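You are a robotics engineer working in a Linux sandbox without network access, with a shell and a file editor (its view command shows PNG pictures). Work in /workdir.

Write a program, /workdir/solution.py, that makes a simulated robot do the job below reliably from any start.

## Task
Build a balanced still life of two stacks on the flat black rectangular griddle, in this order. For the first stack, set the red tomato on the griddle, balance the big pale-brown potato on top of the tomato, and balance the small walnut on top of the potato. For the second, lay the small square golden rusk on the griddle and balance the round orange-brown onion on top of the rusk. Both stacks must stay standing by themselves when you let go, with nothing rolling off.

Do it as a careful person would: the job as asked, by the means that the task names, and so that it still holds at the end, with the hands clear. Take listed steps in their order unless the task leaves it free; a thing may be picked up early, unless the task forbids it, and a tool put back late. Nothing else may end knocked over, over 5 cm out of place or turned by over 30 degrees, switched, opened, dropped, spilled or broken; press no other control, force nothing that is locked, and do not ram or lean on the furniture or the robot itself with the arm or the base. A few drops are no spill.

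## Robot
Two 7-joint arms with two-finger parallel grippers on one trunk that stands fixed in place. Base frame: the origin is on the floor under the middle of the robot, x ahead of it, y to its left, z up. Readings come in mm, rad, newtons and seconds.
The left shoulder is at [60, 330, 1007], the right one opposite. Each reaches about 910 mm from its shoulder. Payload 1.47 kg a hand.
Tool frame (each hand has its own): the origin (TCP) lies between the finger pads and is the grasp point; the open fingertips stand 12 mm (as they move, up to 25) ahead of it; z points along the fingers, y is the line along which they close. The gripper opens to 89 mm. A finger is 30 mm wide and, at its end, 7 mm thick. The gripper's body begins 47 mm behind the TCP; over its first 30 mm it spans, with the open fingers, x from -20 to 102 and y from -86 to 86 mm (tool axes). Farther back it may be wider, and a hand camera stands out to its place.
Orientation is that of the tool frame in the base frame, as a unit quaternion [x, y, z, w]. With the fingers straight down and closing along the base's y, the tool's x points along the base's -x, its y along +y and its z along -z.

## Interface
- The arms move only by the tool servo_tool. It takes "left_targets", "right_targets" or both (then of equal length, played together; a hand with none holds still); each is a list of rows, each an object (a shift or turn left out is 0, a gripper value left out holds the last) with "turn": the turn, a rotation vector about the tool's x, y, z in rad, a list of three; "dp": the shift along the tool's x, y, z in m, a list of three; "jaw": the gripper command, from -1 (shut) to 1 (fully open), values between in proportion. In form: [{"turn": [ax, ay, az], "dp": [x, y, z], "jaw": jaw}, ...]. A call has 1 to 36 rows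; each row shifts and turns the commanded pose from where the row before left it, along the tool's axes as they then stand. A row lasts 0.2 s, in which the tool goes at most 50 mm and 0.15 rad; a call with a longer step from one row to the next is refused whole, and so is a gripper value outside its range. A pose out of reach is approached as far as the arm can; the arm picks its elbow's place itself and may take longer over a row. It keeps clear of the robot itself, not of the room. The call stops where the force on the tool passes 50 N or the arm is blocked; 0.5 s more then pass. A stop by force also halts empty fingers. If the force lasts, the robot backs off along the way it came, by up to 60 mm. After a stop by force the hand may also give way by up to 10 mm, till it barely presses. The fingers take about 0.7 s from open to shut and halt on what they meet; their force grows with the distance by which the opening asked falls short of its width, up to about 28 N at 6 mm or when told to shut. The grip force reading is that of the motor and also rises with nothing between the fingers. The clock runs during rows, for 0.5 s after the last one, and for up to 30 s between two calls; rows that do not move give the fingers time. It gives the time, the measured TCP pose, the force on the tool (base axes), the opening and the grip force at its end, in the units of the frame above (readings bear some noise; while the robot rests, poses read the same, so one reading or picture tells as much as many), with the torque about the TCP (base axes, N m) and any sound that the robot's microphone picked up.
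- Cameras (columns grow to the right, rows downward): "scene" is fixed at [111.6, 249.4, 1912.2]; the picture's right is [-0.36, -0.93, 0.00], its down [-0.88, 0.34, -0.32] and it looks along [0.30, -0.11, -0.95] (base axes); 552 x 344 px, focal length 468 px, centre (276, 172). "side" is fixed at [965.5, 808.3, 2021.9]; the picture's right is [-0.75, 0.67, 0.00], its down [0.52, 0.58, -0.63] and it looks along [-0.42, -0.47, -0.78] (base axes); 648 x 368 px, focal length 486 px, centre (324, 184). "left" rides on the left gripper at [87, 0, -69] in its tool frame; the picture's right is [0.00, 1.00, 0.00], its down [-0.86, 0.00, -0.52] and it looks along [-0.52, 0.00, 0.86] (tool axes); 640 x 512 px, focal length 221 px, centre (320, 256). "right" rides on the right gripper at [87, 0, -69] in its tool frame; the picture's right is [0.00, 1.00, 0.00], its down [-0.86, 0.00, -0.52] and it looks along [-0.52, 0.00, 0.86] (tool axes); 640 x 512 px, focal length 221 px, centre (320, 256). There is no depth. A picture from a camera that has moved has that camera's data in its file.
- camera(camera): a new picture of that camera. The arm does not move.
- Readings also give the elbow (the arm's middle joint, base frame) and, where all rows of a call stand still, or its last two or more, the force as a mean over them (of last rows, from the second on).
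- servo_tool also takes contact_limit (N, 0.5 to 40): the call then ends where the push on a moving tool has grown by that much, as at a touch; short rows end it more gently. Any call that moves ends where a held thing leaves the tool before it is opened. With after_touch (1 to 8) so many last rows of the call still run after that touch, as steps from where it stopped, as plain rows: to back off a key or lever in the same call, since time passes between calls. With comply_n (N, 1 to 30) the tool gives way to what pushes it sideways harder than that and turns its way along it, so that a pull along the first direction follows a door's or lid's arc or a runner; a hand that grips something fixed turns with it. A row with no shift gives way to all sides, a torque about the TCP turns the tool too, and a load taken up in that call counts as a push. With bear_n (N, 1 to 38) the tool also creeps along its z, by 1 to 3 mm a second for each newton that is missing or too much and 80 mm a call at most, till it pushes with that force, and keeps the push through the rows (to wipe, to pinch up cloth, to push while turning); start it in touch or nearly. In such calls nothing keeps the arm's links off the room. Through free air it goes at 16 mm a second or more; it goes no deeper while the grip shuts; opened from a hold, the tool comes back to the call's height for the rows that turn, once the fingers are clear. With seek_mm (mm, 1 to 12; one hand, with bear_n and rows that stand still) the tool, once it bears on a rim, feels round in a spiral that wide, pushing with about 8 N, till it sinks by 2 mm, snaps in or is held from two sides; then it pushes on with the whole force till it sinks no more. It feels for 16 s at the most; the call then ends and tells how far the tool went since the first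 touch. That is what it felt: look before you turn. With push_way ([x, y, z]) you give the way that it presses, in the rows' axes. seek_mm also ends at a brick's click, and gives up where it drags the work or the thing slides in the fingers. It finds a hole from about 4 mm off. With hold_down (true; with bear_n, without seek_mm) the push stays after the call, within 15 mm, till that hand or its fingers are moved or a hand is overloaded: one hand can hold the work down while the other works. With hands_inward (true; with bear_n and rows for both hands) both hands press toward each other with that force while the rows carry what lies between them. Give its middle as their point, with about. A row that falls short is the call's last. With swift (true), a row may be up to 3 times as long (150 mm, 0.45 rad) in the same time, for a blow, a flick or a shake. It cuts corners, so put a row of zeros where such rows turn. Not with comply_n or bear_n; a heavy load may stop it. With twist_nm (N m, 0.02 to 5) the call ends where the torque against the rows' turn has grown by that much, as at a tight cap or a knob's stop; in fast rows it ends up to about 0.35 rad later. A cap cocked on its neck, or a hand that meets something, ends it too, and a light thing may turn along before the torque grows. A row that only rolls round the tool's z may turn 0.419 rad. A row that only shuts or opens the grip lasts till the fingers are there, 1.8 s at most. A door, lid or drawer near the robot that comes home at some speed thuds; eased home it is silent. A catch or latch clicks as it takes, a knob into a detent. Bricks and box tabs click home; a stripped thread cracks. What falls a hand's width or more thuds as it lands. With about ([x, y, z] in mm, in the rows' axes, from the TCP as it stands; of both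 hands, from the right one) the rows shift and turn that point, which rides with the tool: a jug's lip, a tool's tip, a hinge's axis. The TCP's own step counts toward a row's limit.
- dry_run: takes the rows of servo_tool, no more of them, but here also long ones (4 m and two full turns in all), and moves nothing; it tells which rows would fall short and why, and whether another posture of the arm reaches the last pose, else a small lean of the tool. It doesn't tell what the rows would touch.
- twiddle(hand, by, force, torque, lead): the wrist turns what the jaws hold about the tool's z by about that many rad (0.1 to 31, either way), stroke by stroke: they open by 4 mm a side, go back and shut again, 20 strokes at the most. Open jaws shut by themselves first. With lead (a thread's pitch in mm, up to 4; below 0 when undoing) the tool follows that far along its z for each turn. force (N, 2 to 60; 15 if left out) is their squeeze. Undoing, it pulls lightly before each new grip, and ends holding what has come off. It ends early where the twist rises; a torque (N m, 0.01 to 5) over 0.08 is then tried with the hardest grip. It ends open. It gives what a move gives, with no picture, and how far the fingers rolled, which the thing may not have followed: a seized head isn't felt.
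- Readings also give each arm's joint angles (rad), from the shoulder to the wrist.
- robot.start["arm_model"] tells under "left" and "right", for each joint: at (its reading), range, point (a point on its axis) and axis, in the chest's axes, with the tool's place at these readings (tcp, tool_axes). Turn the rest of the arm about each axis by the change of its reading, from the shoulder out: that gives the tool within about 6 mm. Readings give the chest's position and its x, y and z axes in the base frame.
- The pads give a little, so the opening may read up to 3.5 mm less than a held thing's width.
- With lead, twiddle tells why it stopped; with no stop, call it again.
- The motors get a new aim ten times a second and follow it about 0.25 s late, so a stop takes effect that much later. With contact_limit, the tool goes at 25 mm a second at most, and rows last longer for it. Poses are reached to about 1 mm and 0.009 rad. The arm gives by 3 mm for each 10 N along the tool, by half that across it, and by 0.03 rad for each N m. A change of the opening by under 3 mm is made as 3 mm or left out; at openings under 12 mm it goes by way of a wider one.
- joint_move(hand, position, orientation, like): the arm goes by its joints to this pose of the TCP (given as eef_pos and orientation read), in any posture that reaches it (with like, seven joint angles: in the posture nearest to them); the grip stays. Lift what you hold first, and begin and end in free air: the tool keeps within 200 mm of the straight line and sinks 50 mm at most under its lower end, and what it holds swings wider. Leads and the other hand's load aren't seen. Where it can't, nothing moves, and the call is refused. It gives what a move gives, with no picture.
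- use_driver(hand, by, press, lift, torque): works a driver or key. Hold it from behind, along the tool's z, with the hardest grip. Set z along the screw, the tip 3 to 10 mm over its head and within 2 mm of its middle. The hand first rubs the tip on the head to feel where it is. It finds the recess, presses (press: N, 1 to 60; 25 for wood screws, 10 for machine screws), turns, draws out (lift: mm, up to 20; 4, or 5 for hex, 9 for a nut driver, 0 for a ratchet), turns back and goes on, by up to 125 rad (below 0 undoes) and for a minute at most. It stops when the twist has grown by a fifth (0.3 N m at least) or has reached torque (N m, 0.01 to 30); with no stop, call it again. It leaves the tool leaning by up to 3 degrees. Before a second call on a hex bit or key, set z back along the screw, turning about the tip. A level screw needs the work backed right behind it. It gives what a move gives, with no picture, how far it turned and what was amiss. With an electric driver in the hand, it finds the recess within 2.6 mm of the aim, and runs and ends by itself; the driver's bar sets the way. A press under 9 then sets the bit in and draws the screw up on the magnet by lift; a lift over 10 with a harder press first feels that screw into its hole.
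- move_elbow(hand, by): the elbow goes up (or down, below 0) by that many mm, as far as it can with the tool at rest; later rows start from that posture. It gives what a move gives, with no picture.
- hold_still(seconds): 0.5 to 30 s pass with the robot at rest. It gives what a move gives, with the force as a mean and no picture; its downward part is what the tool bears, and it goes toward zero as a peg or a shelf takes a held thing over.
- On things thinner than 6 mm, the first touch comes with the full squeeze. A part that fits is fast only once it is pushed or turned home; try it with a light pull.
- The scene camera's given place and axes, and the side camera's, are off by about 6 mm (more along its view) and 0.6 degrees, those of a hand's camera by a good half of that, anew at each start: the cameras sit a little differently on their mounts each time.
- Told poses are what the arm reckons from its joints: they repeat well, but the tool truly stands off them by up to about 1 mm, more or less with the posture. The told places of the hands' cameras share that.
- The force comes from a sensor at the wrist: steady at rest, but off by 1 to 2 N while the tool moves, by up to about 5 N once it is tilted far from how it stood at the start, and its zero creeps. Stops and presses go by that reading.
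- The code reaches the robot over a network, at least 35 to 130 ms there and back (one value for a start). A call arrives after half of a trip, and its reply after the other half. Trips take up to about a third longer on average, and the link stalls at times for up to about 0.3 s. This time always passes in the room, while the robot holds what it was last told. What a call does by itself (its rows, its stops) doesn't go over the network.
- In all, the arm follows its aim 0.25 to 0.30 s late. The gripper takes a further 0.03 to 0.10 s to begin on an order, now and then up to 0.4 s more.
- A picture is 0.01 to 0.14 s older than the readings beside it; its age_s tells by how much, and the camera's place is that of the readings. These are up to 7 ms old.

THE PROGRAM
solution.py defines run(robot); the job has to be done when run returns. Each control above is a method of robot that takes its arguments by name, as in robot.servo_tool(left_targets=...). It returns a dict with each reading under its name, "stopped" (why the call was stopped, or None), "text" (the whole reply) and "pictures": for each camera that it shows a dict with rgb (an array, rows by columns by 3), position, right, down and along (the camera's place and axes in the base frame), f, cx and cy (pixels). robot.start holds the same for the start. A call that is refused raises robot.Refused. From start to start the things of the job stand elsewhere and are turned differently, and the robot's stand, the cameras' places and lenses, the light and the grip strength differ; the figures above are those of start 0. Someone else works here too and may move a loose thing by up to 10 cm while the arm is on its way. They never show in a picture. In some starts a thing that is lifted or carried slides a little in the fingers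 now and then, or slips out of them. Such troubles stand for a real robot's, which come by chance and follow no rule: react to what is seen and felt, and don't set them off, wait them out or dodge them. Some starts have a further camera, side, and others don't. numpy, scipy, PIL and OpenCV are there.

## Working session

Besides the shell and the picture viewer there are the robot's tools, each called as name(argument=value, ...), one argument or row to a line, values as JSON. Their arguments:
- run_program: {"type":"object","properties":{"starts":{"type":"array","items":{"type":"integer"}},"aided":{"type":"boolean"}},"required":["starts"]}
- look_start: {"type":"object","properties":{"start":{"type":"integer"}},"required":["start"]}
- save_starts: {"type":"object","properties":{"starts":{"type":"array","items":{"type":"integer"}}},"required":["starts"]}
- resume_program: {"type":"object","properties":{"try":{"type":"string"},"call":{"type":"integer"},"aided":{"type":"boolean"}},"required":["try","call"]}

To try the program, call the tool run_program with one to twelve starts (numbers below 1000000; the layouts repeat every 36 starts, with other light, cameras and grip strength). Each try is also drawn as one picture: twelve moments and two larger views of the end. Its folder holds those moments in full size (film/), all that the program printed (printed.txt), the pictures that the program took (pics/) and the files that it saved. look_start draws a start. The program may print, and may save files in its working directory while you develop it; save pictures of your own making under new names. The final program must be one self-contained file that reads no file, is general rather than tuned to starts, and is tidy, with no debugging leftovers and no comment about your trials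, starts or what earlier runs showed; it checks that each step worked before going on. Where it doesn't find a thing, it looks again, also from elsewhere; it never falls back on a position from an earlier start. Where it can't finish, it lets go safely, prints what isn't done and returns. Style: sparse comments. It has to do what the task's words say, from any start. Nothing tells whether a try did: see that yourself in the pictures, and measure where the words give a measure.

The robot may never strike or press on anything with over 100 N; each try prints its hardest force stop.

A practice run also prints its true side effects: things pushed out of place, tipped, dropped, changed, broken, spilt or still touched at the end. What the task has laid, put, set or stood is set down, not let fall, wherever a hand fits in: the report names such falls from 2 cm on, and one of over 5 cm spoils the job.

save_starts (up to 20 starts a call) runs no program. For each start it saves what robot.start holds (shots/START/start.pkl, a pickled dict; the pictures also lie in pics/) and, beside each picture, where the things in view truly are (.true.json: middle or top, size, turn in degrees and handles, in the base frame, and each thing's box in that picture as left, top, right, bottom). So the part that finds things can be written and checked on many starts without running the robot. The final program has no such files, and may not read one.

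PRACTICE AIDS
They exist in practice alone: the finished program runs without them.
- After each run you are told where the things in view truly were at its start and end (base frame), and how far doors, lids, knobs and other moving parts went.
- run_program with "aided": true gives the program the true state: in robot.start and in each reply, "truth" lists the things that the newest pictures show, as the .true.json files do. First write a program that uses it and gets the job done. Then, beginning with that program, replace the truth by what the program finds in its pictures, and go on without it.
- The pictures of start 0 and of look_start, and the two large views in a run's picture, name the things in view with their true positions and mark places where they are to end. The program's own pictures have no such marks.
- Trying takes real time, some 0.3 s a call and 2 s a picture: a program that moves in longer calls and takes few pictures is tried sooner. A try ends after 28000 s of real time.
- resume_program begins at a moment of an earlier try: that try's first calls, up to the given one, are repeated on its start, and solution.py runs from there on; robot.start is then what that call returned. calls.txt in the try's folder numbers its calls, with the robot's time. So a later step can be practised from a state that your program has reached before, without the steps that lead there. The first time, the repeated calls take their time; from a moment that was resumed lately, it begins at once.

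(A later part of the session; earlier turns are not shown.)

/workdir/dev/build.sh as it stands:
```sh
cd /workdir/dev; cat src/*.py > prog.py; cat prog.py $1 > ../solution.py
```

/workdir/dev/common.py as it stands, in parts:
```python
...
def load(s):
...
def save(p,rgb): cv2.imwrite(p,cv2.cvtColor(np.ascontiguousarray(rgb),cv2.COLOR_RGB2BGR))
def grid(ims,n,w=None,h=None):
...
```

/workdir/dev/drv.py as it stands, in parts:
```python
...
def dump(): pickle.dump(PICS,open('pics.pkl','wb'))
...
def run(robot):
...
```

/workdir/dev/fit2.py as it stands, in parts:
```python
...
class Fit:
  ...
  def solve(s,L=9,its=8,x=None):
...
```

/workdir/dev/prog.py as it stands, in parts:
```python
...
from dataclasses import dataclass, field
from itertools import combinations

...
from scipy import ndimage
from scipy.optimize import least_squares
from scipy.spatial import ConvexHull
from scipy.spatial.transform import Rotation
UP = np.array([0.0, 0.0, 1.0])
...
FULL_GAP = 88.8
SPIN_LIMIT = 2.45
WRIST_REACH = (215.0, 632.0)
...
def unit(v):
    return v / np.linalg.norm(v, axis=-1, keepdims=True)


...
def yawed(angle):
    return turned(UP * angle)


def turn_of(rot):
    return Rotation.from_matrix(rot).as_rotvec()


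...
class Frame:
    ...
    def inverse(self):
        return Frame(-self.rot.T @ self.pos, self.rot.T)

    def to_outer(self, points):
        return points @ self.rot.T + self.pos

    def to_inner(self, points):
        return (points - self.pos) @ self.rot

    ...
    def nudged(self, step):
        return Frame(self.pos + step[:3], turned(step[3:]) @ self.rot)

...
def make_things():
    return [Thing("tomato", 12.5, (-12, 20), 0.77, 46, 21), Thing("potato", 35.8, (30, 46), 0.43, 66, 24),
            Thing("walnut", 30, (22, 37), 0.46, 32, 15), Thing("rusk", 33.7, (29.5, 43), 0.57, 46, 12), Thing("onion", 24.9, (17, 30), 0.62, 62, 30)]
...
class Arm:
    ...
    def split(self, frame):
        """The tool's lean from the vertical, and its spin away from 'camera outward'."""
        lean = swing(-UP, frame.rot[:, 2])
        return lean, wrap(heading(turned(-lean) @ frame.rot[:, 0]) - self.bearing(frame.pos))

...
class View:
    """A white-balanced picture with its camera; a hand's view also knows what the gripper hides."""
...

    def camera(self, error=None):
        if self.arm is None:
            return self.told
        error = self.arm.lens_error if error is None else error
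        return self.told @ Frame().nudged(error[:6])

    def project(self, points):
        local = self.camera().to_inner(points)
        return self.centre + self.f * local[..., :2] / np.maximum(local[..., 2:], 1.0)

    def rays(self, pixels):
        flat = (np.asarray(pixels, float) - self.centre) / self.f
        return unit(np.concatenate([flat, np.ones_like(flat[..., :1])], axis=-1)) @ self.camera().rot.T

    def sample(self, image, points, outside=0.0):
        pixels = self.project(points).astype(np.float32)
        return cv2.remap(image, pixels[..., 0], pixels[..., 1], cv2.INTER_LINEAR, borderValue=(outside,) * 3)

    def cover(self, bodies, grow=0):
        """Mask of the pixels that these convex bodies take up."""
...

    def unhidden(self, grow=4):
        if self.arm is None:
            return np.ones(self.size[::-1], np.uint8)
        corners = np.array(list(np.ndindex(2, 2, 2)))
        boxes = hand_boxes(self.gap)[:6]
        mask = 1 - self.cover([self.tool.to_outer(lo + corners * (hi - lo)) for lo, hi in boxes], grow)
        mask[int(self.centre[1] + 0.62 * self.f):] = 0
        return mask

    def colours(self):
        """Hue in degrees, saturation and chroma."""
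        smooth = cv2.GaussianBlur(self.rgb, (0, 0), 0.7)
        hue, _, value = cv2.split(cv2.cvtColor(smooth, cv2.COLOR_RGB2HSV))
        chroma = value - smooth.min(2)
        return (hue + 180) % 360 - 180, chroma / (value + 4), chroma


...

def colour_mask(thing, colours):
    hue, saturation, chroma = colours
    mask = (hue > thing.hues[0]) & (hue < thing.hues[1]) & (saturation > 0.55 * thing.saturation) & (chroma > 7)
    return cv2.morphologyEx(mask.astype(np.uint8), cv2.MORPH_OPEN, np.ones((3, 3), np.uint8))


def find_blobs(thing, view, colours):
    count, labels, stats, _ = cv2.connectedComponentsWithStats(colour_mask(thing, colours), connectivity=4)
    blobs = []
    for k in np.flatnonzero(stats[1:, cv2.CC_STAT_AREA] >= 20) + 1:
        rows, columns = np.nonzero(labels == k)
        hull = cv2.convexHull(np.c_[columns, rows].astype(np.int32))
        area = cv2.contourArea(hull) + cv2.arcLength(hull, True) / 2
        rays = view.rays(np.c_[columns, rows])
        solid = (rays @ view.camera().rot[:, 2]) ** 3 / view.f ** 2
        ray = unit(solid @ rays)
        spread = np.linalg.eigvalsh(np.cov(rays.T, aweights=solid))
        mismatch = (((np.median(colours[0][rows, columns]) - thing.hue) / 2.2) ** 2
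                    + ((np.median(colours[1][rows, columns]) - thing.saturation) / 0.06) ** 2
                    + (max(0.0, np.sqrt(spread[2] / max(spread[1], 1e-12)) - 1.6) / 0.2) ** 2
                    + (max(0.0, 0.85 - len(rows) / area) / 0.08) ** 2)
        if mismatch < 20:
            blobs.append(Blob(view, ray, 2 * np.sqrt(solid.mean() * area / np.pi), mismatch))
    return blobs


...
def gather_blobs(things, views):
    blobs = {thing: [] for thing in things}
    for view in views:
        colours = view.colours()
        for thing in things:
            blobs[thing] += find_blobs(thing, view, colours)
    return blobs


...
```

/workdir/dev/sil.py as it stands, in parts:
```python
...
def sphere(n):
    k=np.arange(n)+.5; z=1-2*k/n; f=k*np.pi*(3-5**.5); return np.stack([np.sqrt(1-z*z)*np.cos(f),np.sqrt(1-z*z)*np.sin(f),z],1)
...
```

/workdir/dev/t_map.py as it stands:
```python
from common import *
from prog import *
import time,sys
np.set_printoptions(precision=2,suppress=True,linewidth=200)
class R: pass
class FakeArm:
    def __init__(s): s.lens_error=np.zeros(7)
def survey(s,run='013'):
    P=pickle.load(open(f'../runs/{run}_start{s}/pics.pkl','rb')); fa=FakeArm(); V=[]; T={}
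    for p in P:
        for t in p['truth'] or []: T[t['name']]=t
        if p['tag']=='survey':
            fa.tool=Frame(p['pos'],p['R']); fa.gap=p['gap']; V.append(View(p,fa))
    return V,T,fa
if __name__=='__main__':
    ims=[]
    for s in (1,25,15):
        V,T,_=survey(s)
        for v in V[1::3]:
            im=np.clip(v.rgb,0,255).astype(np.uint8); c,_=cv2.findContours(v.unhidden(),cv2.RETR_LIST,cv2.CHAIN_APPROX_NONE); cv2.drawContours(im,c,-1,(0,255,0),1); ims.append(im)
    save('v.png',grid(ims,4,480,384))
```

View /workdir/dev/v.png

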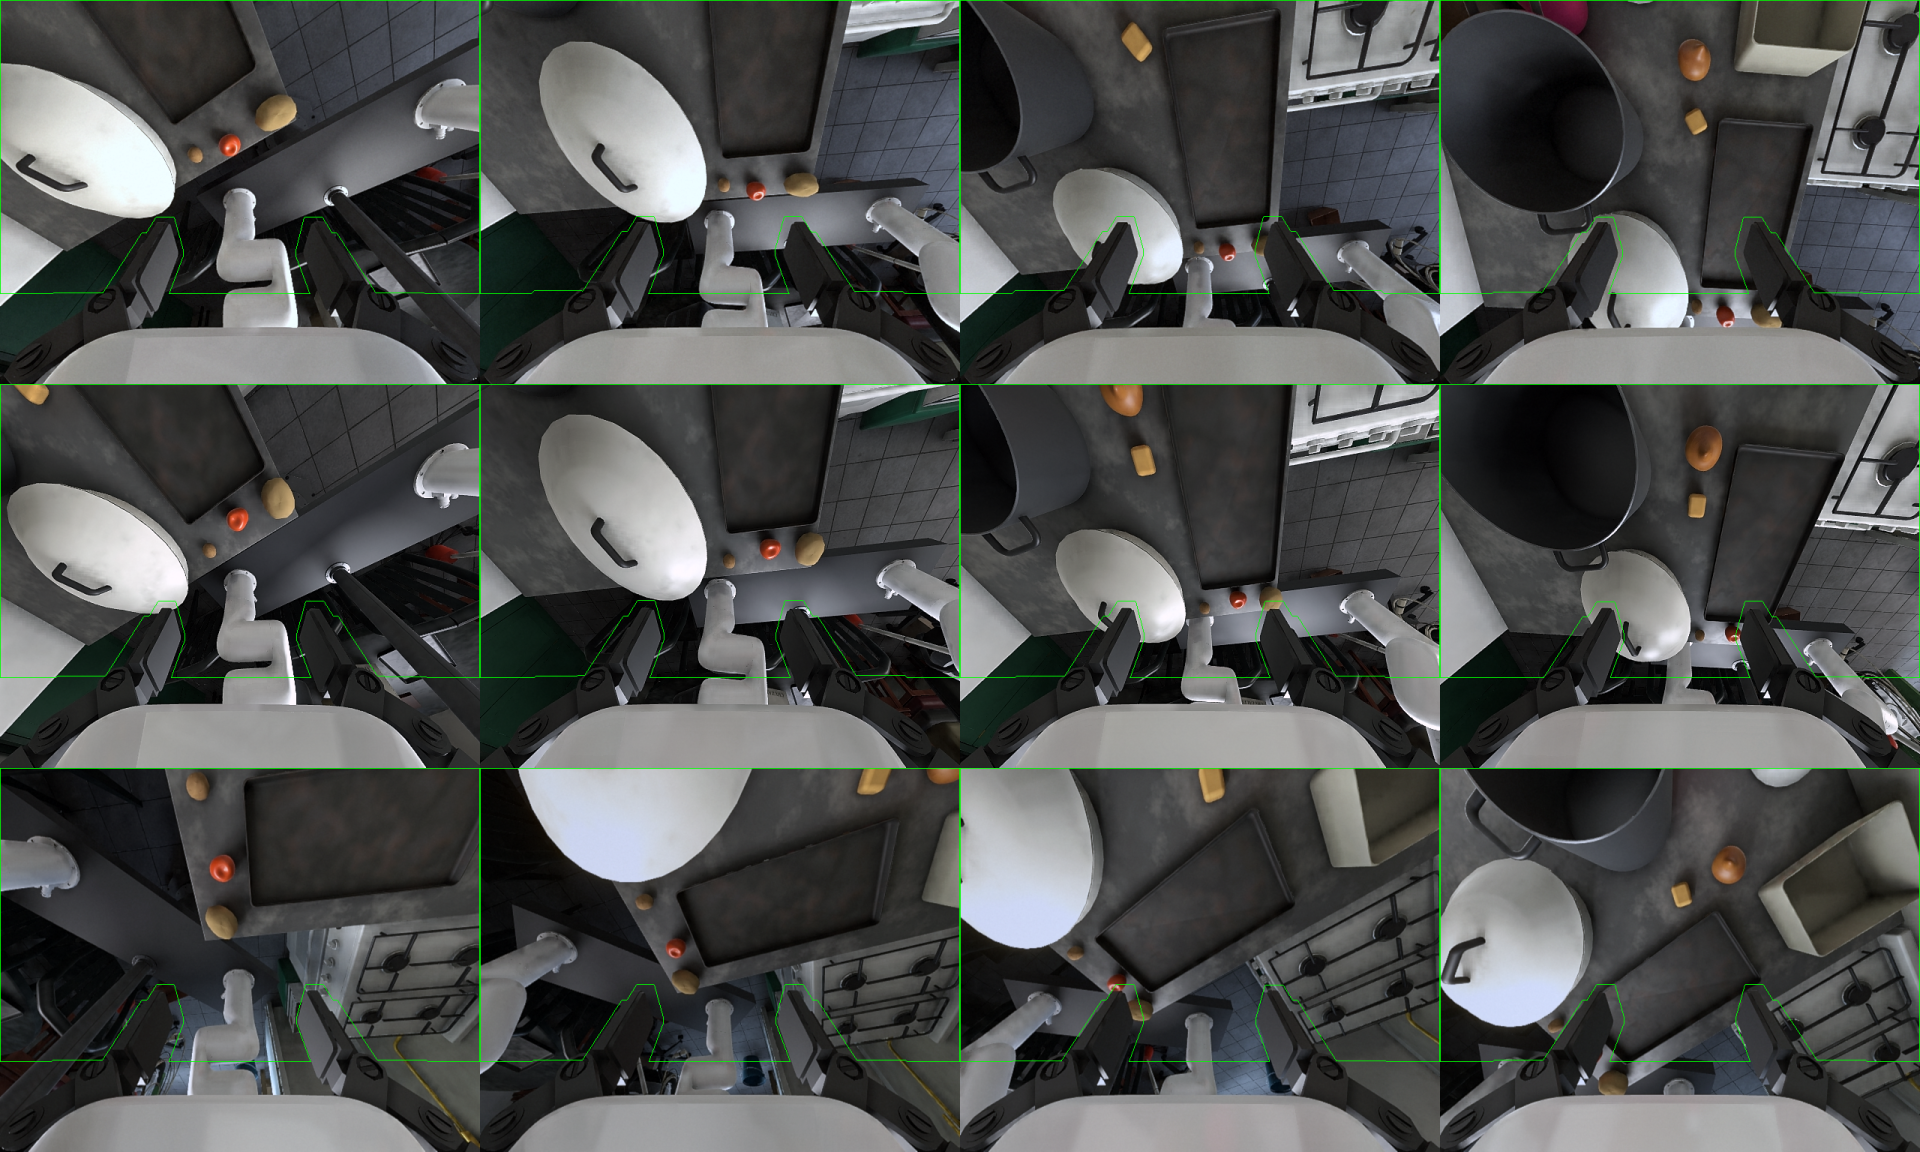

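```bash
cd /workdir/dev; cat > t_sweep.py <<'EOF'
from t_map import *
def sweep(views,floor,lo,hi,cell=3.0,W=7):
    x,y=np.meshgrid(np.arange(lo[0],hi[0],cell),np.arange(lo[1],hi[1],cell),indexing='ij')
    images=[np.dstack([cv2.GaussianBlur(np.log(v.rgb.mean(2)+12),(0,0),0.7),v.unhidden()]).astype(np.float32) for v in views]
    eye=np.mean([v.told.pos[2] for v in views])
    levels=eye-1/np.linspace(1/(eye-floor+30),1/(eye-floor-220),50)
    box=lambda a:cv2.blur(a,(W,W))
    S=[]
    for z in levels:
        pts=np.dstack([x,y,np.full_like(x,z)]).astype(np.float32)
        L=[]
        for v,im in zip(views,images):
            g,m=cv2.split(v.sample(im,pts)); mean=box(g); L.append((g,mean,box(g*g)-mean**2,box(m)>0.999))
        tot=0;cnt=0
        for i,j in combinations(range(len(L)),2):
            if j-i<=3:
                a,b=L[i],L[j]; ok=a[3]&b[3]
                ncc=2*(box(a[0]*b[0])-a[1]*b[1])/(a[2]+b[2]+2*0.012**2)
                ncc=ncc*np.exp(-((a[1]-b[1])/0.5)**2)
                tot=tot+ok*np.maximum(ncc,0)**2; cnt=cnt+ok
        S.append(tot/(cnt+2.0))
    S=np.array(S); return x,y,levels,S
if __name__=='__main__':
  ims=[]
  for s in (1,25,15):
    V,T,_=survey(s); t=time.time()
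    P=np.array([T[n]['centre'] for n in ('tomato','potato','walnut','hard rusk','onion')])
    x,y,L,S=sweep(V,890,P.min(0)-220,P.max(0)+220); print(time.time()-t)
    k=S.argmax(0); b=S.max(0); H=L[k]-890
    col=cv2.applyColorMap(np.clip((H+30)/250*255,0,255).astype(np.uint8),cv2.COLORMAP_TURBO)[...,::-1]
    for im in (col,np.dstack([np.clip(b*255,0,255).astype(np.uint8)]*3),col*(b>.4)[...,None]): ims.append(cv2.resize(im[::-1,::-1].astype(np.uint8),None,fx=1.4,fy=1.4,interpolation=cv2.INTER_NEAREST))
  save('v.png',grid(ims,3))
EOF
python t_sweep.py
```

```text
2.7248172760009766
2.200079917907715
2.864727735519409
```

View /workdir/dev/v.png

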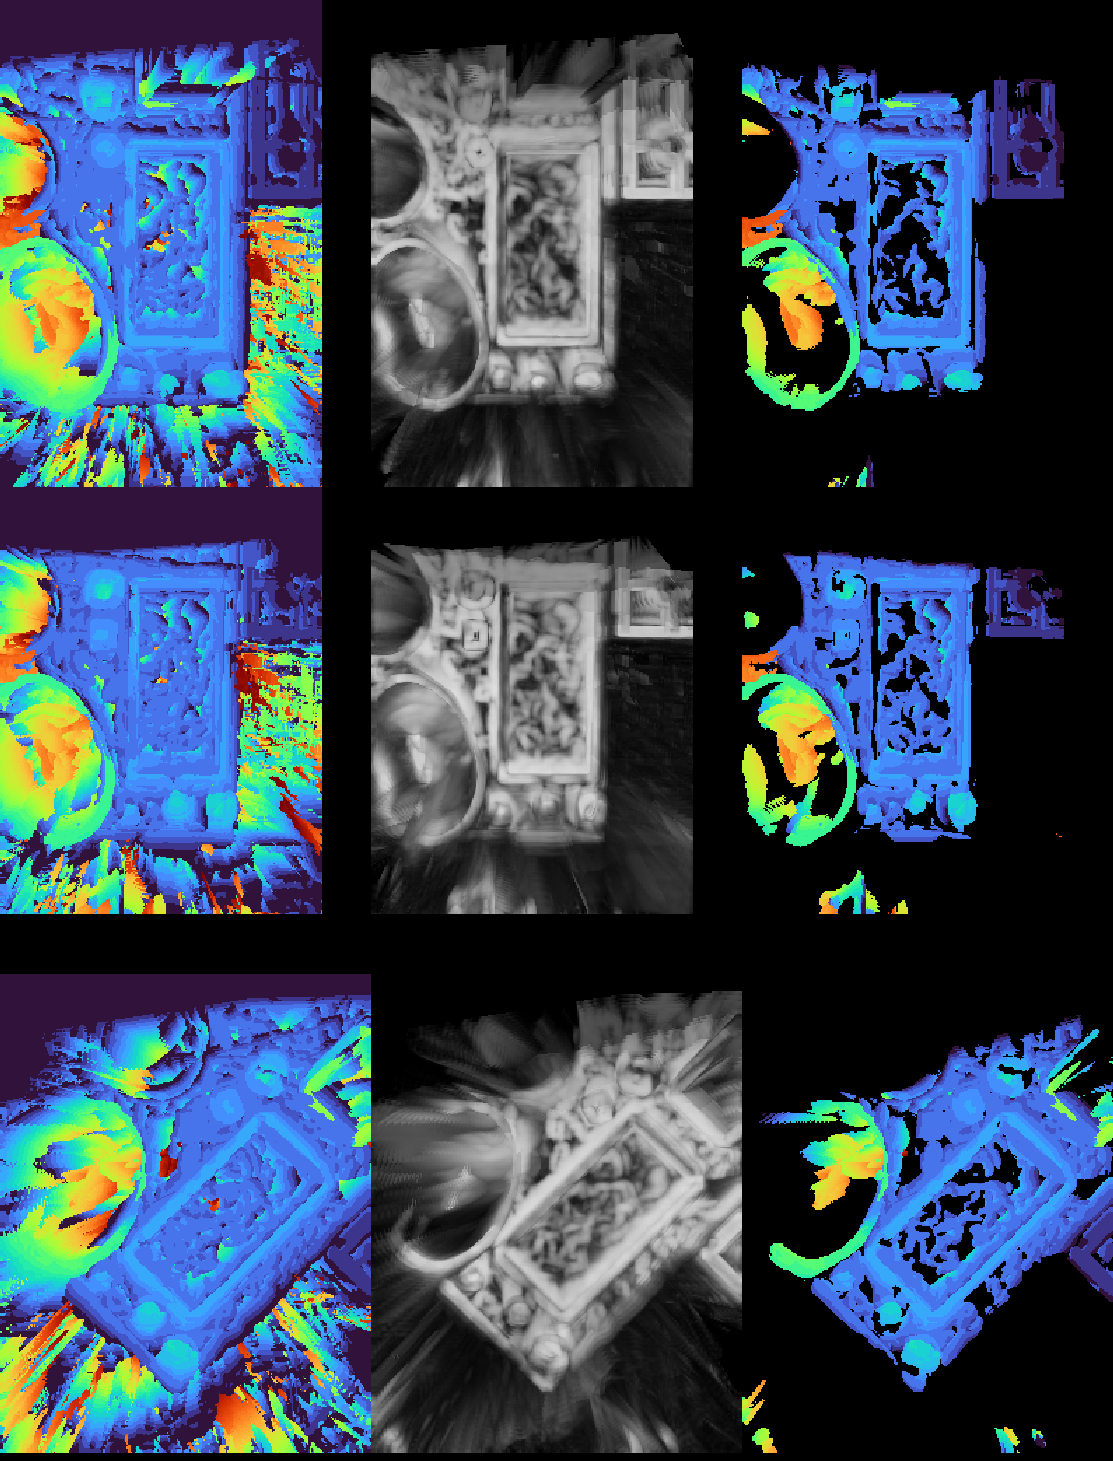

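```bash
cd /workdir/dev; cat > t_sweep.py <<'EOF'
from t_map import *
def depth_points(view,others,floor,images,W=7):
    ref=images[id(view)][::2,::2,0].copy(); seen=images[id(view)][::2,::2,1]
    rows,cols=np.mgrid[:view.size[1]:2,:view.size[0]:2]
    rays=view.rays(np.dstack([cols,rows])); eye=view.camera().pos
    down=(rays/np.maximum(-rays[...,2:],0.2)).astype(np.float32)
    box=lambda a:cv2.blur(a,(W,W))
    mean=box(ref); var=box(ref*ref)-mean**2
    drops=1/np.linspace(1/(eye[2]-floor+900),1/(eye[2]-floor-240),110)
    cam=view.camera(); K=lambda v:np.array([[v.f,0,v.centre[0]],[0,v.f,v.centre[1]],[0,0,1]])
    S=[]
    for drop in drops:
        tot=0;cnt=0
        for o in others:
            c=o.camera()
            H=K(o)@c.rot.T@(drop*np.eye(3)-np.outer(eye-c.pos,UP))@cam.rot@np.linalg.inv(K(view))@np.diag([2,2,1])
            g,m=cv2.split(cv2.warpPerspective(images[id(o)],H,ref.shape[::-1],flags=cv2.INTER_LINEAR|cv2.WARP_INVERSE_MAP))
            gm=box(g); ok=box(m)>.999
            ncc=2*(box(g*ref)-gm*mean)/(var+box(g*g)-gm**2+2*.01**2)*np.exp(-((gm-mean)/.5)**2)
            tot=tot+ok*np.maximum(ncc,0)**2; cnt=cnt+ok
        S.append(tot/np.maximum(cnt,2.5).astype(np.float32))
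    S=np.array(S); k=S.argmax(0); best=S.max(0)
    rival=np.where(abs(np.arange(len(S))[:,None,None]-k)>5,S,0).max(0)
    ok=(best>.5)&(rival<.8*best)&(box(seen)>.999)&(rays[...,2]<-.4)
    return (eye+down*drops[k][...,None])[ok]
def hmap(V,floor,lo,hi,cell=6):
    images={id(v):np.dstack([cv2.GaussianBlur(np.log(v.rgb.mean(2)+12),(0,0),1.0),v.unhidden()]).astype(np.float32) for v in V}
    shape=((hi-lo)[:2]//cell).astype(int); Hs=[]
    for i,v in enumerate(V):
        p=depth_points(v,sorted(V,key=lambda o:np.linalg.norm(o.told.pos-v.told.pos))[1:5],floor,images)
        ij=((p-lo)[:,:2]//cell).astype(int); ok=((ij>=0)&(ij<shape)).all(1)
        H=np.full(shape,-50.); np.maximum.at(H,tuple(ij[ok].T),p[ok,2]-floor); Hs.append(H)
    return np.sort(Hs,0)
if __name__=='__main__':
  ims=[]
  for s in (1,25,15):
    V,T,_=survey(s); t=time.time()
    P=np.array([T[n]['centre'] for n in ('tomato','potato','walnut','hard rusk','onion')])
    lo=P.min(0)-260; Hs=hmap(V,890,lo,P.max(0)+260); print(time.time()-t)
    for H in Hs[-3:][::-1]:
        col=cv2.applyColorMap(np.clip((H+30)/250*255,0,255).astype(np.uint8),cv2.COLORMAP_TURBO)[...,::-1]*(H>-50)[...,None]
        im=cv2.resize(col.astype(np.uint8),None,fx=2,fy=2,interpolation=cv2.INTER_NEAREST)
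        if 'stock pot' in T: c=(np.array(T['stock pot']['centre'])-lo)/3; cv2.circle(im,(int(c[1]),int(c[0])),38,(255,255,255),1)
        ims.append(im[::-1,::-1])
  save('v.png',grid(ims,3))
EOF
python t_sweep.py
```

```text
10.00625729560852
9.466239213943481
10.6187424659729
```

View /workdir/dev/v.png

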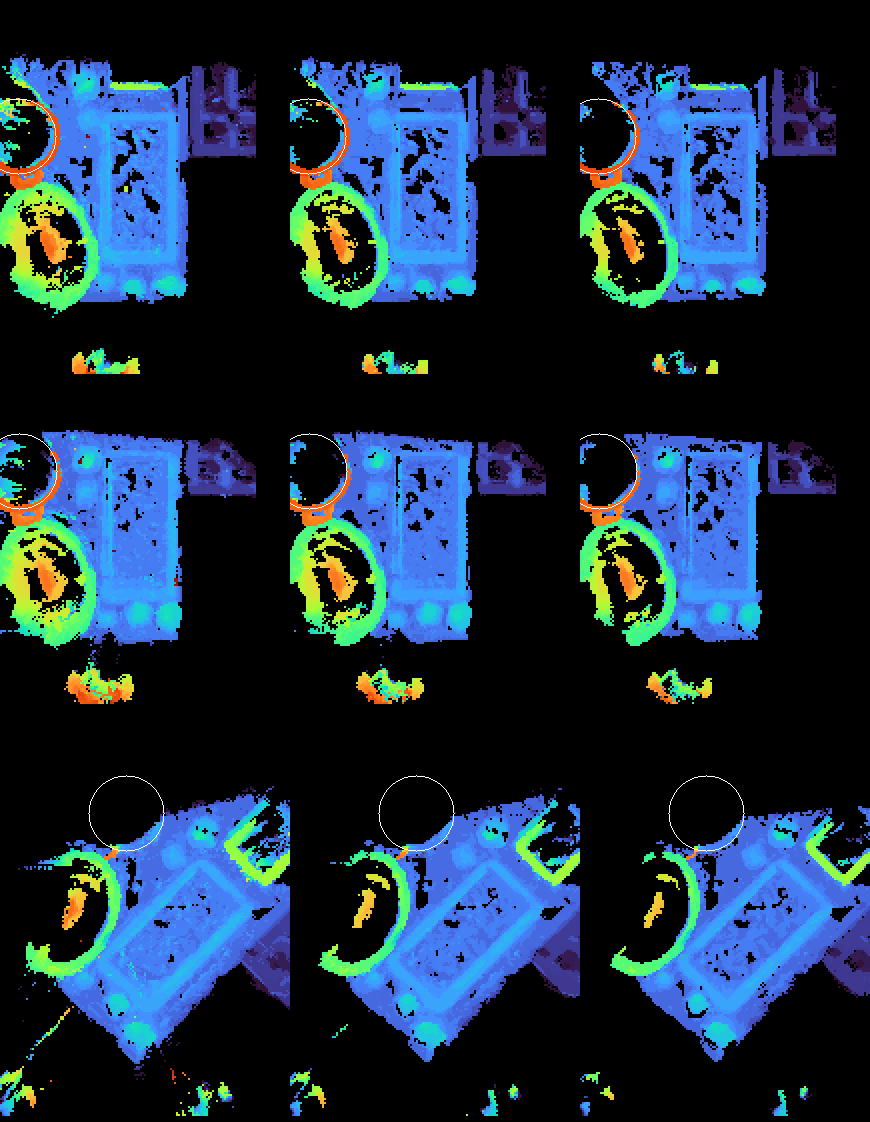

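```bash
cd /workdir/dev; cat > t_grid.py <<'EOF'
from t_map import *
def ortho(V,z,lo,hi,cell=2.):
    x,y=np.meshgrid(np.arange(lo[0],hi[0],cell),np.arange(lo[1],hi[1],cell),indexing='ij'); pts=np.dstack([x,y,np.full_like(x,z)])
    out=[]
    for v in V:
        g,m=cv2.split(v.sample(np.dstack([np.log(v.rgb.mean(2)+8),v.unhidden()]).astype(np.float32),pts)); out.append(np.where(m>.999,g,np.nan))
    return np.array(out)
if __name__=='__main__':
  ims=[]
  for s in (1,25,15,21):
    V,T,_=survey(s); c=np.array(T['iron griddle']['centre']); O=ortho(V,912,c-260,c+260,1.4)
    for im in (np.nanmedian(O,0),O[5],O[9]):
        im=np.dstack([np.clip((np.nan_to_num(im)-3)/1.7*255,0,255).astype(np.uint8)]*3)
        for sx in (-1,1):
          for sy in (-1,1):
            p=(yawed(np.radians(T['iron griddle']['yaw']))@[210*sx,100*sy,0]+260)/1.4; cv2.circle(im,(int(round(p[1])),int(round(p[0]))),1,(255,0,0),-1)
        ims.append(im[::-1,::-1])
  save('v.png',grid([ims[i*3+j] for j in range(3) for i in range(4)],4))
EOF
python t_grid.py 2>/dev/null
```

```text
(no output)
```

View /workdir/dev/v.png

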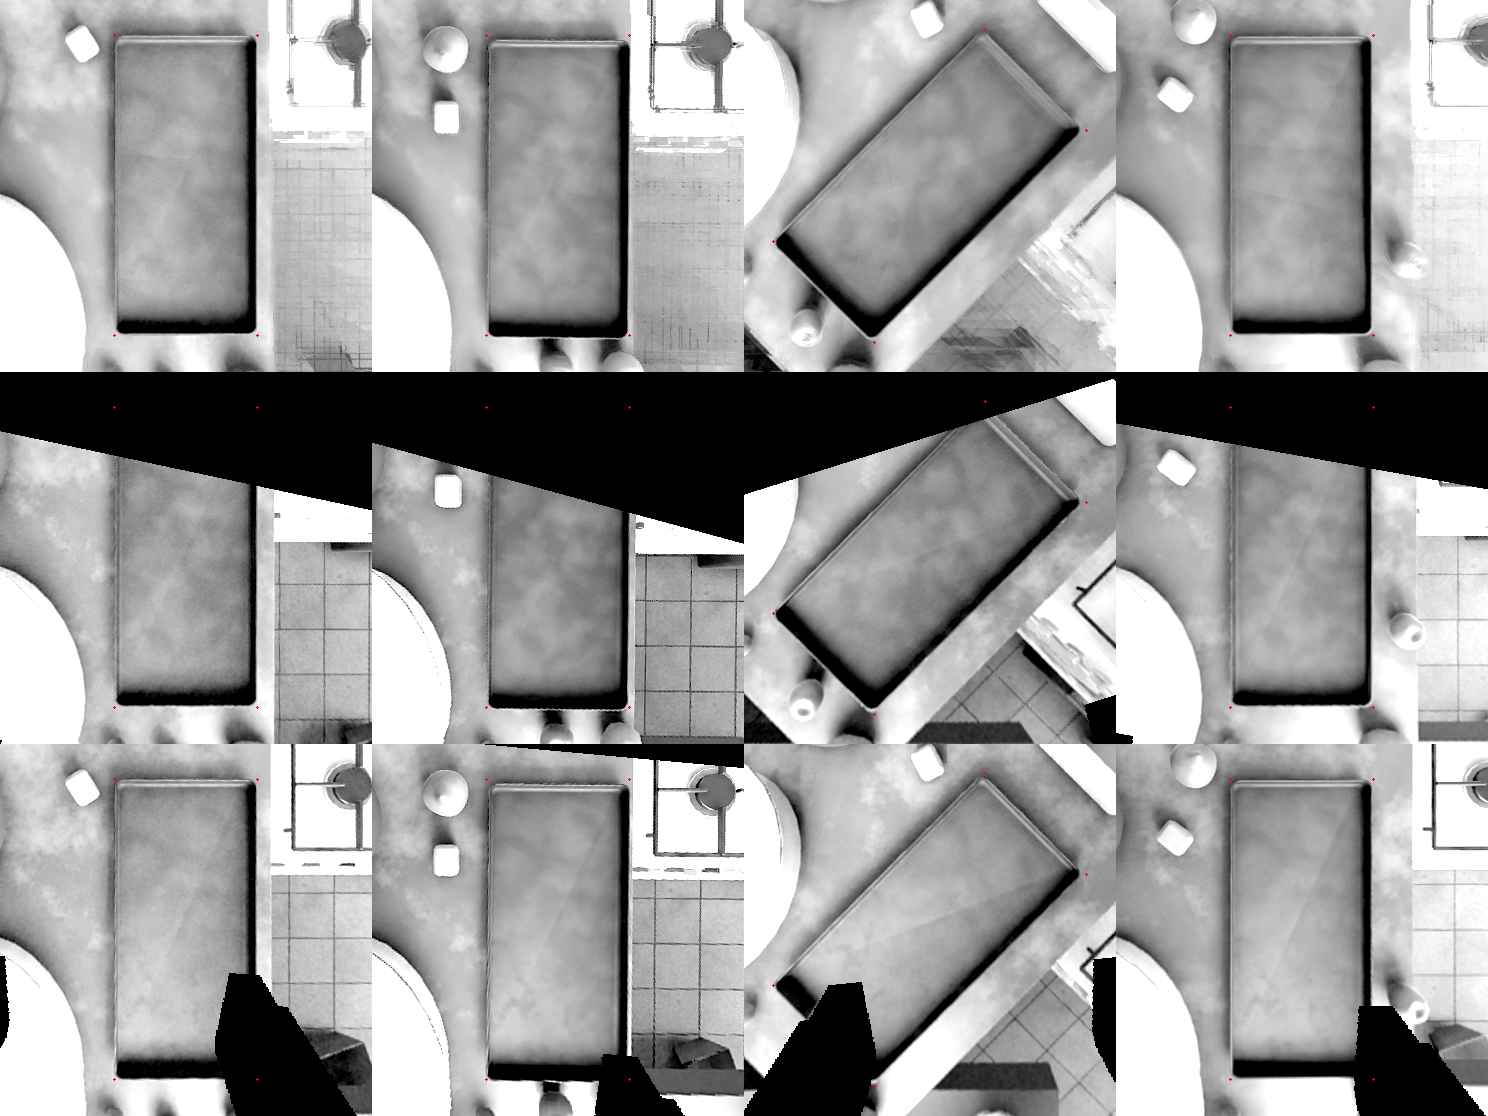

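```bash
cd /workdir/dev; cat > src/f_fit.py <<'EOF'
# ---------------------------------------------------------------- exact poses from outlines

@dataclass
class Outline:
    view: View
    rays: np.ndarray
    share: float


def trace(thing, view, frame, others, slack):
    """The free part of the thing's outline, looked for within slack of that frame."""
    depth = view.camera().to_inner(frame.pos)[2]
    if depth < 50:
        return None
    body = [frame.to_outer(thing.shape)]
    free = view.unhidden & (1 - view.cover(others, 3)) & view.cover(body, int(slack * view.f / depth) + 7)
    free[[0, -1]], free[:, [0, -1]] = 0, 0
    count, labels = cv2.connectedComponents(colour_mask(thing, view, 7.0) & free, connectivity=4)
    overlap = np.bincount(labels[view.cover(body) > 0], minlength=count + 1)[1:]
    if overlap.max() < 25:
        return None
    blob = (labels == overlap.argmax() + 1).astype(np.uint8)
    contour = max(cv2.findContours(blob, cv2.RETR_EXTERNAL, cv2.CHAIN_APPROX_NONE)[0], key=len)[:, 0]
    smooth = ndimage.gaussian_filter1d(contour.astype(float), 2.5, axis=0, mode="wrap")
    outward = unit((np.roll(smooth, 1, axis=0) - np.roll(smooth, -1, axis=0))[:, ::-1] * [1, -1] + 1e-9)
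    offsets = np.arange(-5, 5.01, 0.25)
    probes = (smooth[:, None] + offsets[:, None] * outward[:, None]).astype(np.float32)
    warmth = cv2.remap(view.rgb[..., 0] - view.rgb[..., 2], probes, None, cv2.INTER_LINEAR)
    fall = -ndimage.gaussian_filter(warmth, (1.0, 2.5), order=(0, 1), mode=("wrap", "nearest")) * 4
    peak = offsets[fall.argmax(1)]
    weight = np.maximum(fall - 0.5 * fall.max(1, keepdims=True), 0) * (abs(offsets - peak[:, None]) < 2) + 1e-9
    edge = smooth + outward * (weight @ offsets / weight.sum(1))[:, None]
    good = (fall.max(1) > 3.5) & (abs(peak) < 3.6) & (cv2.erode(free, np.ones((5, 5)))[tuple(contour.T[::-1])] > 0)
    if good.sum() < 15:
        return None
    hull = cv2.convexHull(edge[good].astype(np.float32))
    inset = np.array([cv2.pointPolygonTest(hull, tuple(point), True) for point in edge[good]])
    points = edge[good][inset < 0.6 + 0.3 * view.f / depth]
    share = min(1.0, len(points) / (2.8 * thing.width * view.f / depth))
    return Outline(view, view.sights(points[::len(points) // 130 + 1]), share)


class Track:
    """One stay of a thing at one place: its outlines, the frame that fits them and what was expected."""

    def __init__(self, thing, frame, spread, outlines=()):
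        self.thing, self.frame, self.expected = thing, frame, frame
        self.spread, self.outlines = np.array(spread), list(outlines)
        self.cost = self.error = np.inf

    @property
    def body(self):
        return self.frame.to_outer(self.thing.shape)

    def misfit(self, outline):
        """How far the outline lies outside the body, with its slopes by pose and by lens error."""
        view, rays = outline.view, outline.rays
        camera = view.camera()
        local = camera.to_inner(self.body)
        flat = local[:, :2] / np.maximum(local[:, 2:], 1.0)
        rim = local[cv2.convexHull(flat.astype(np.float32), returnPoints=False)[:, 0]]
        along = np.roll(rim, -1, axis=0) - rim
        normals = unit(np.cross(along, rim) + 1e-12)
        nearest = (rays @ normals.T).argmax(1)
        rim, along, normals = rim[nearest], along[nearest], normals[nearest]
        across = np.cross(rays, normals)
        touch = rim + along * np.clip(-(rim * across).sum(1) / ((along * across).sum(1) + 1e-9), 0, 1)[:, None]
        pixel = touch[:, 2] / view.f
        error = (rays * normals).sum(1) * np.linalg.norm(touch, axis=1) - view.arm.lens_error[6] * pixel
        outward = normals @ camera.rot.T
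        lever = camera.to_outer(touch) - self.frame.pos
        return error, np.c_[-outward, np.cross(outward, lever), normals, np.cross(touch, normals), -pixel]

    def equations(self, softness):
        """Robust normal equations; each picture may be shifted and swollen a little by itself."""
        offset = np.r_[self.frame.pos - self.expected.pos, turn_of(self.frame.rot @ self.expected.rot.T)]
        matrix, vector = np.zeros((13, 13)), np.zeros(13)
        matrix[:6, :6], vector[:6] = np.diag(self.spread ** -2.0), offset / self.spread ** 2
        self.cost, errors = vector[:6] @ offset, []
        for outline in self.outlines:
            error, slopes = self.misfit(outline)
            pixel = -slopes[:, 12].mean()
            noise = np.hypot(0.17, 0.15 * pixel)
            worth = 20 * outline.share / len(error) / noise ** 2
            own = slopes[:, [6, 7, 12]] * [0.35 + 0.1 * pixel, 0.35 + 0.1 * pixel, 0.15]
            rest = error
            for scale in (softness + 0.6 + noise, softness + 1.6 * noise):
                weight = worth / (1 + (rest / scale) ** 2)
                solver = np.linalg.solve(own.T * weight @ own + np.eye(3), own.T * weight)
                rest = error - own @ (solver @ error)
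            matrix += slopes.T * weight @ (slopes - own @ (solver @ slopes))
            vector += slopes.T * weight @ rest
            self.cost += worth * scale ** 2 * np.log1p((rest / scale) ** 2).sum() + np.sum((solver @ error) ** 2)
            errors.append(np.percentile(abs(rest), 70) / noise)
        self.error = np.median(errors) if errors else np.inf
        return matrix, vector

    def fit(self, softening=(6, 3, 2, 1, 0.5, 0.2, 0, 0, 0)):
        for softness in softening:
            matrix, vector = self.equations(softness)
            self.frame = self.frame.nudged(-np.linalg.solve(matrix[:6, :6], vector[:6]))
        self.equations(0)
        return self


def calibrate(arm, tracks):
    """Fits the hand camera's error together with the poses of the things that it has seen."""
    for softness in (2, 1, 0.5, 0.2, 0, 0):
        matrix, vector, parts = np.diag(LENS_SPREAD ** -2), arm.lens_error / LENS_SPREAD ** 2, []
        for track in tracks:
            m, v = track.equations(softness)
            parts.append(np.linalg.solve(m[:6, :6], np.c_[m[:6, 6:], v[:6]]))
            matrix += m[6:, 6:] - m[6:, :6] @ parts[-1][:, :7]
            vector += v[6:] - m[6:, :6] @ parts[-1][:, 7]
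        step = -np.linalg.solve(matrix, vector)
        arm.lens_error = arm.lens_error + step
        for track, part in zip(tracks, parts):
            track.frame = track.frame.nudged(-part @ np.r_[step, 1])


EOF
python - <<'EOF'
import re
p='src/d_view.py'; s=open(p).read()
s=s.replace('''    def camera(self, error=None):
        if self.arm is None:
            return self.told
        error = self.arm.lens_error if error is None else error
        return self.told @ Frame().nudged(error[:6])
''','''    def camera(self):
        return self.told @ Frame().nudged(self.arm.lens_error[:6]) if self.arm else self.told
''')
s=s.replace('''    def rays(self, pixels):
        flat = (np.asarray(pixels, float) - self.centre) / self.f
        return unit(np.concatenate([flat, np.ones_like(flat[..., :1])], axis=-1)) @ self.camera().rot.T
''','''    def sights(self, pixels):
        flat = (np.asarray(pixels, float) - self.centre) / self.f
        return unit(np.concatenate([flat, np.ones_like(flat[..., :1])], axis=-1))

    def rays(self, pixels):
        return self.sights(pixels) @ self.camera().rot.T
''')
s=s.replace('''    def unhidden(self, grow=4):''','''    @cached_property
    def unhidden(self):''').replace("for lo, hi in boxes], grow)","for lo, hi in boxes], 3)")
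s=s.replace('''    def colours(self):''','''    @cached_property
    def colours(self):''')
open(p,'w').write(s)
p='src/a_head.py'; s=open(p).read()
s=s.replace("from itertools","from functools import cached_property\nfrom itertools").replace("from scipy.optimize import least_squares\n","")
s=s.replace("SPIN_LIMIT =","LENS_SPREAD = np.array([2.5, 2.5, 3.0, 0.007, 0.007, 0.007, 0.3])\nSPIN_LIMIT =")
open(p,'w').write(s)
p='src/e_find.py'; s=open(p).read()
s=s.replace('''def colour_mask(thing, colours):
    hue, saturation, chroma = colours
    mask = (hue > thing.hues[0]) & (hue < thing.hues[1]) & (saturation > 0.55 * thing.saturation) & (chroma > 7)
''','''def colour_mask(thing, view, leeway=0.0):
    hue, saturation, chroma = view.colours
    mask = ((hue > thing.hues[0] - leeway) & (hue < thing.hues[1] + leeway) & (chroma > 9)
            & (saturation > (0.55 - 0.015 * leeway) * thing.saturation))
''')
s=s.replace("def find_blobs(thing, view, colours):","def find_blobs(thing, view):").replace("colour_mask(thing, colours)","colour_mask(thing, view)").replace("np.median(colours[","np.median(view.colours[")
s=s.replace('''    blobs = {thing: [] for thing in things}
    for view in views:
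        colours = view.colours()
        for thing in things:
            blobs[thing] += find_blobs(thing, view, colours)
    return blobs
''','''    return {thing: [blob for view in views for blob in find_blobs(thing, view)] for thing in things}
''')
open(p,'w').write(s)
EOF
sh build.sh; sed -i 's/v.unhidden()/v.unhidden/' t_map.py t_sweep.py t_grid.py
cat > model.py <<'EOF'
from t_map import *
from sil import sphere
import prog
NAMES=dict(tomato='tomato',potato='potato',walnut='walnut',rusk='hard rusk',onion='onion')
def tr(p,n):
    t=[t for t in p['truth'] or [] if t['name']==n]; return t[0] if t else None
def mkview(p,arms,holder=None,gap=None):
    fa=arms[p.get('side') or ('right' if 'hpos' in p else 'left')]
    fa.tool=Frame(p['pos'],p['R']); fa.gap=p['gap']; v=View(p,fa)
    if holder is not None:
        v.told=holder.inverse()@v.told; v.tool=Frame(); v.gap=gap
    return v
def groups(name,thing):
    n=NAMES[name]; run='009_start0' if name in('tomato','potato') else '012_start25'
    P=[p for p in pickle.load(open(f'../runs/{run}/pics.pkl','rb')) if p['tag'].startswith(n)]
    arms=dict(left=FakeArm(),right=FakeArm()); G=[]
    Q=[p for p in P if p['tag']==n]; t=tr(Q[0],n)
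    G.append((Frame(np.array(t['centre']),yawed(np.radians(t['yaw']))),[mkview(p,arms) for p in Q],[[np.array(o['centre'])+sphere(30)*o['size'][0]*.6 for o in p['truth'] if o['name'] in NAMES.values() and o['name']!=n] for p in Q]))
    for tag in (n+' held',n+' held2'):
        if tag=='hard rusk held': continue
        rows=[[],[],[]]; k=0
        for p in P:
            if p['tag']==tag: k+=1
            if p['tag'] in (tag,tag+' own'): rows[(k-1)//11].append(p)
        if run[:3]=='009': rows=[sum(rows,[])]
        for row in rows:
            H=lambda p:Frame(p['hpos'],p['hR']) if 'hpos' in p else Frame(p['pos'],p['R'])
            good=[p for p in row if tr(p,n) and np.linalg.norm(H(p).pos-[470,130,1130])<3.5 and np.linalg.norm(H(p).pos-tr(p,n)['centre'])<30]
            if len(good)<4: continue
            c=np.median([H(p).to_inner(np.array(tr(p,n)['centre'])) for p in good],0)
            Rm=Rotation.from_matrix([H(p).rot.T@yawed(np.radians(tr(p,n)['yaw'])) for p in good]).mean().as_matrix()
            gap={'tomato':43,'potato':58.4}.get(name) or good[0].get('hgap',good[0]['gap'])
            G.append((Frame(c,Rm),[mkview(p,arms,H(p),gap) for p in good],[[]]*len(good)))
    return G,arms
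def overlay(o,track,n=200):
    v=o.view; c=v.project(track.frame.pos); r=np.abs(v.project(track.body)-c).max()*1.25; k=n/2/r
    M=np.array([[k,0,n/2-k*c[0]],[0,k,n/2-k*c[1]]]); im=cv2.warpAffine(np.clip(v.rgb*1.3,0,255).astype(np.uint8),M,(n,n),flags=cv2.INTER_CUBIC)
    cv2.polylines(im,[cv2.convexHull((((v.project(track.body)-c)*k+n/2)*16).astype(np.int32))],True,(0,128,255),1,cv2.LINE_AA,4)
    for q in (v.centre+v.f*o.rays[:,:2]/o.rays[:,2:]-c)*k+n/2: cv2.circle(im,(int(round(q[0])),int(round(q[1]))),0,(0,255,0),-1)
    return im
if __name__=='__main__':
    ims=[]
    for thing in make_things():
        thing.shape=np.load(thing.name+'.npy')
        if thing.name=='onion': thing.shape=np.r_[thing.shape,[[-8,-2,29]]]
        G,arms=groups(thing.name,thing); Ts=[]
        for F,V,O in G:
            os_=[trace(thing,v,F,o,9) for v,o in zip(V,O)]; Ts.append(Track(thing,F,[3,3,3,.1,.1,.1],[o for o in os_ if o]).fit())
        print(thing.name,[(len(t.outlines),round(t.error,2)) for t in Ts])
        ims+=[overlay(o,Ts[0]) for o in Ts[0].outlines[:4]]+[overlay(o,Ts[-1]) for o in Ts[-1].outlines[:4]]
        while len(ims)%8: ims.append(ims[-1])
        for t in Ts:
            for o in t.outlines: o.view.rgb=None; o.view.__dict__.pop('colours',0); o.view.__dict__.pop('unhidden',0)
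        pickle.dump((Ts,arms),open(thing.name+'_tracks.pkl','wb'))
    save('v.png',grid(ims,8))
EOF
time python model.py
```

```text
tomato [(8, np.float64(0.73)), (39, np.float64(2.0)), (39, np.float64(2.22))]
potato [(8, np.float64(1.15)), (39, np.float64(2.76))]
walnut [(11, np.float64(0.98)), (6, np.float64(1.63)), (8, np.float64(2.23)), (3, np.float64(6.22)), (7, np.float64(1.83)), (2, np.float64(1.69))]
rusk [(11, np.float64(1.68)), (9, np.float64(2.23)), (10, np.float64(2.13)), (10, np.float64(3.37))]
onion [(11, np.float64(1.87)), (5, np.float64(1.48)), (7, np.float64(2.4)), (13, np.float64(3.55)), (9, np.float64(1.69)), (8, np.float64(2.11))]
real	0m9.596s
user	0m8.794s
sys	0m1.211s
```

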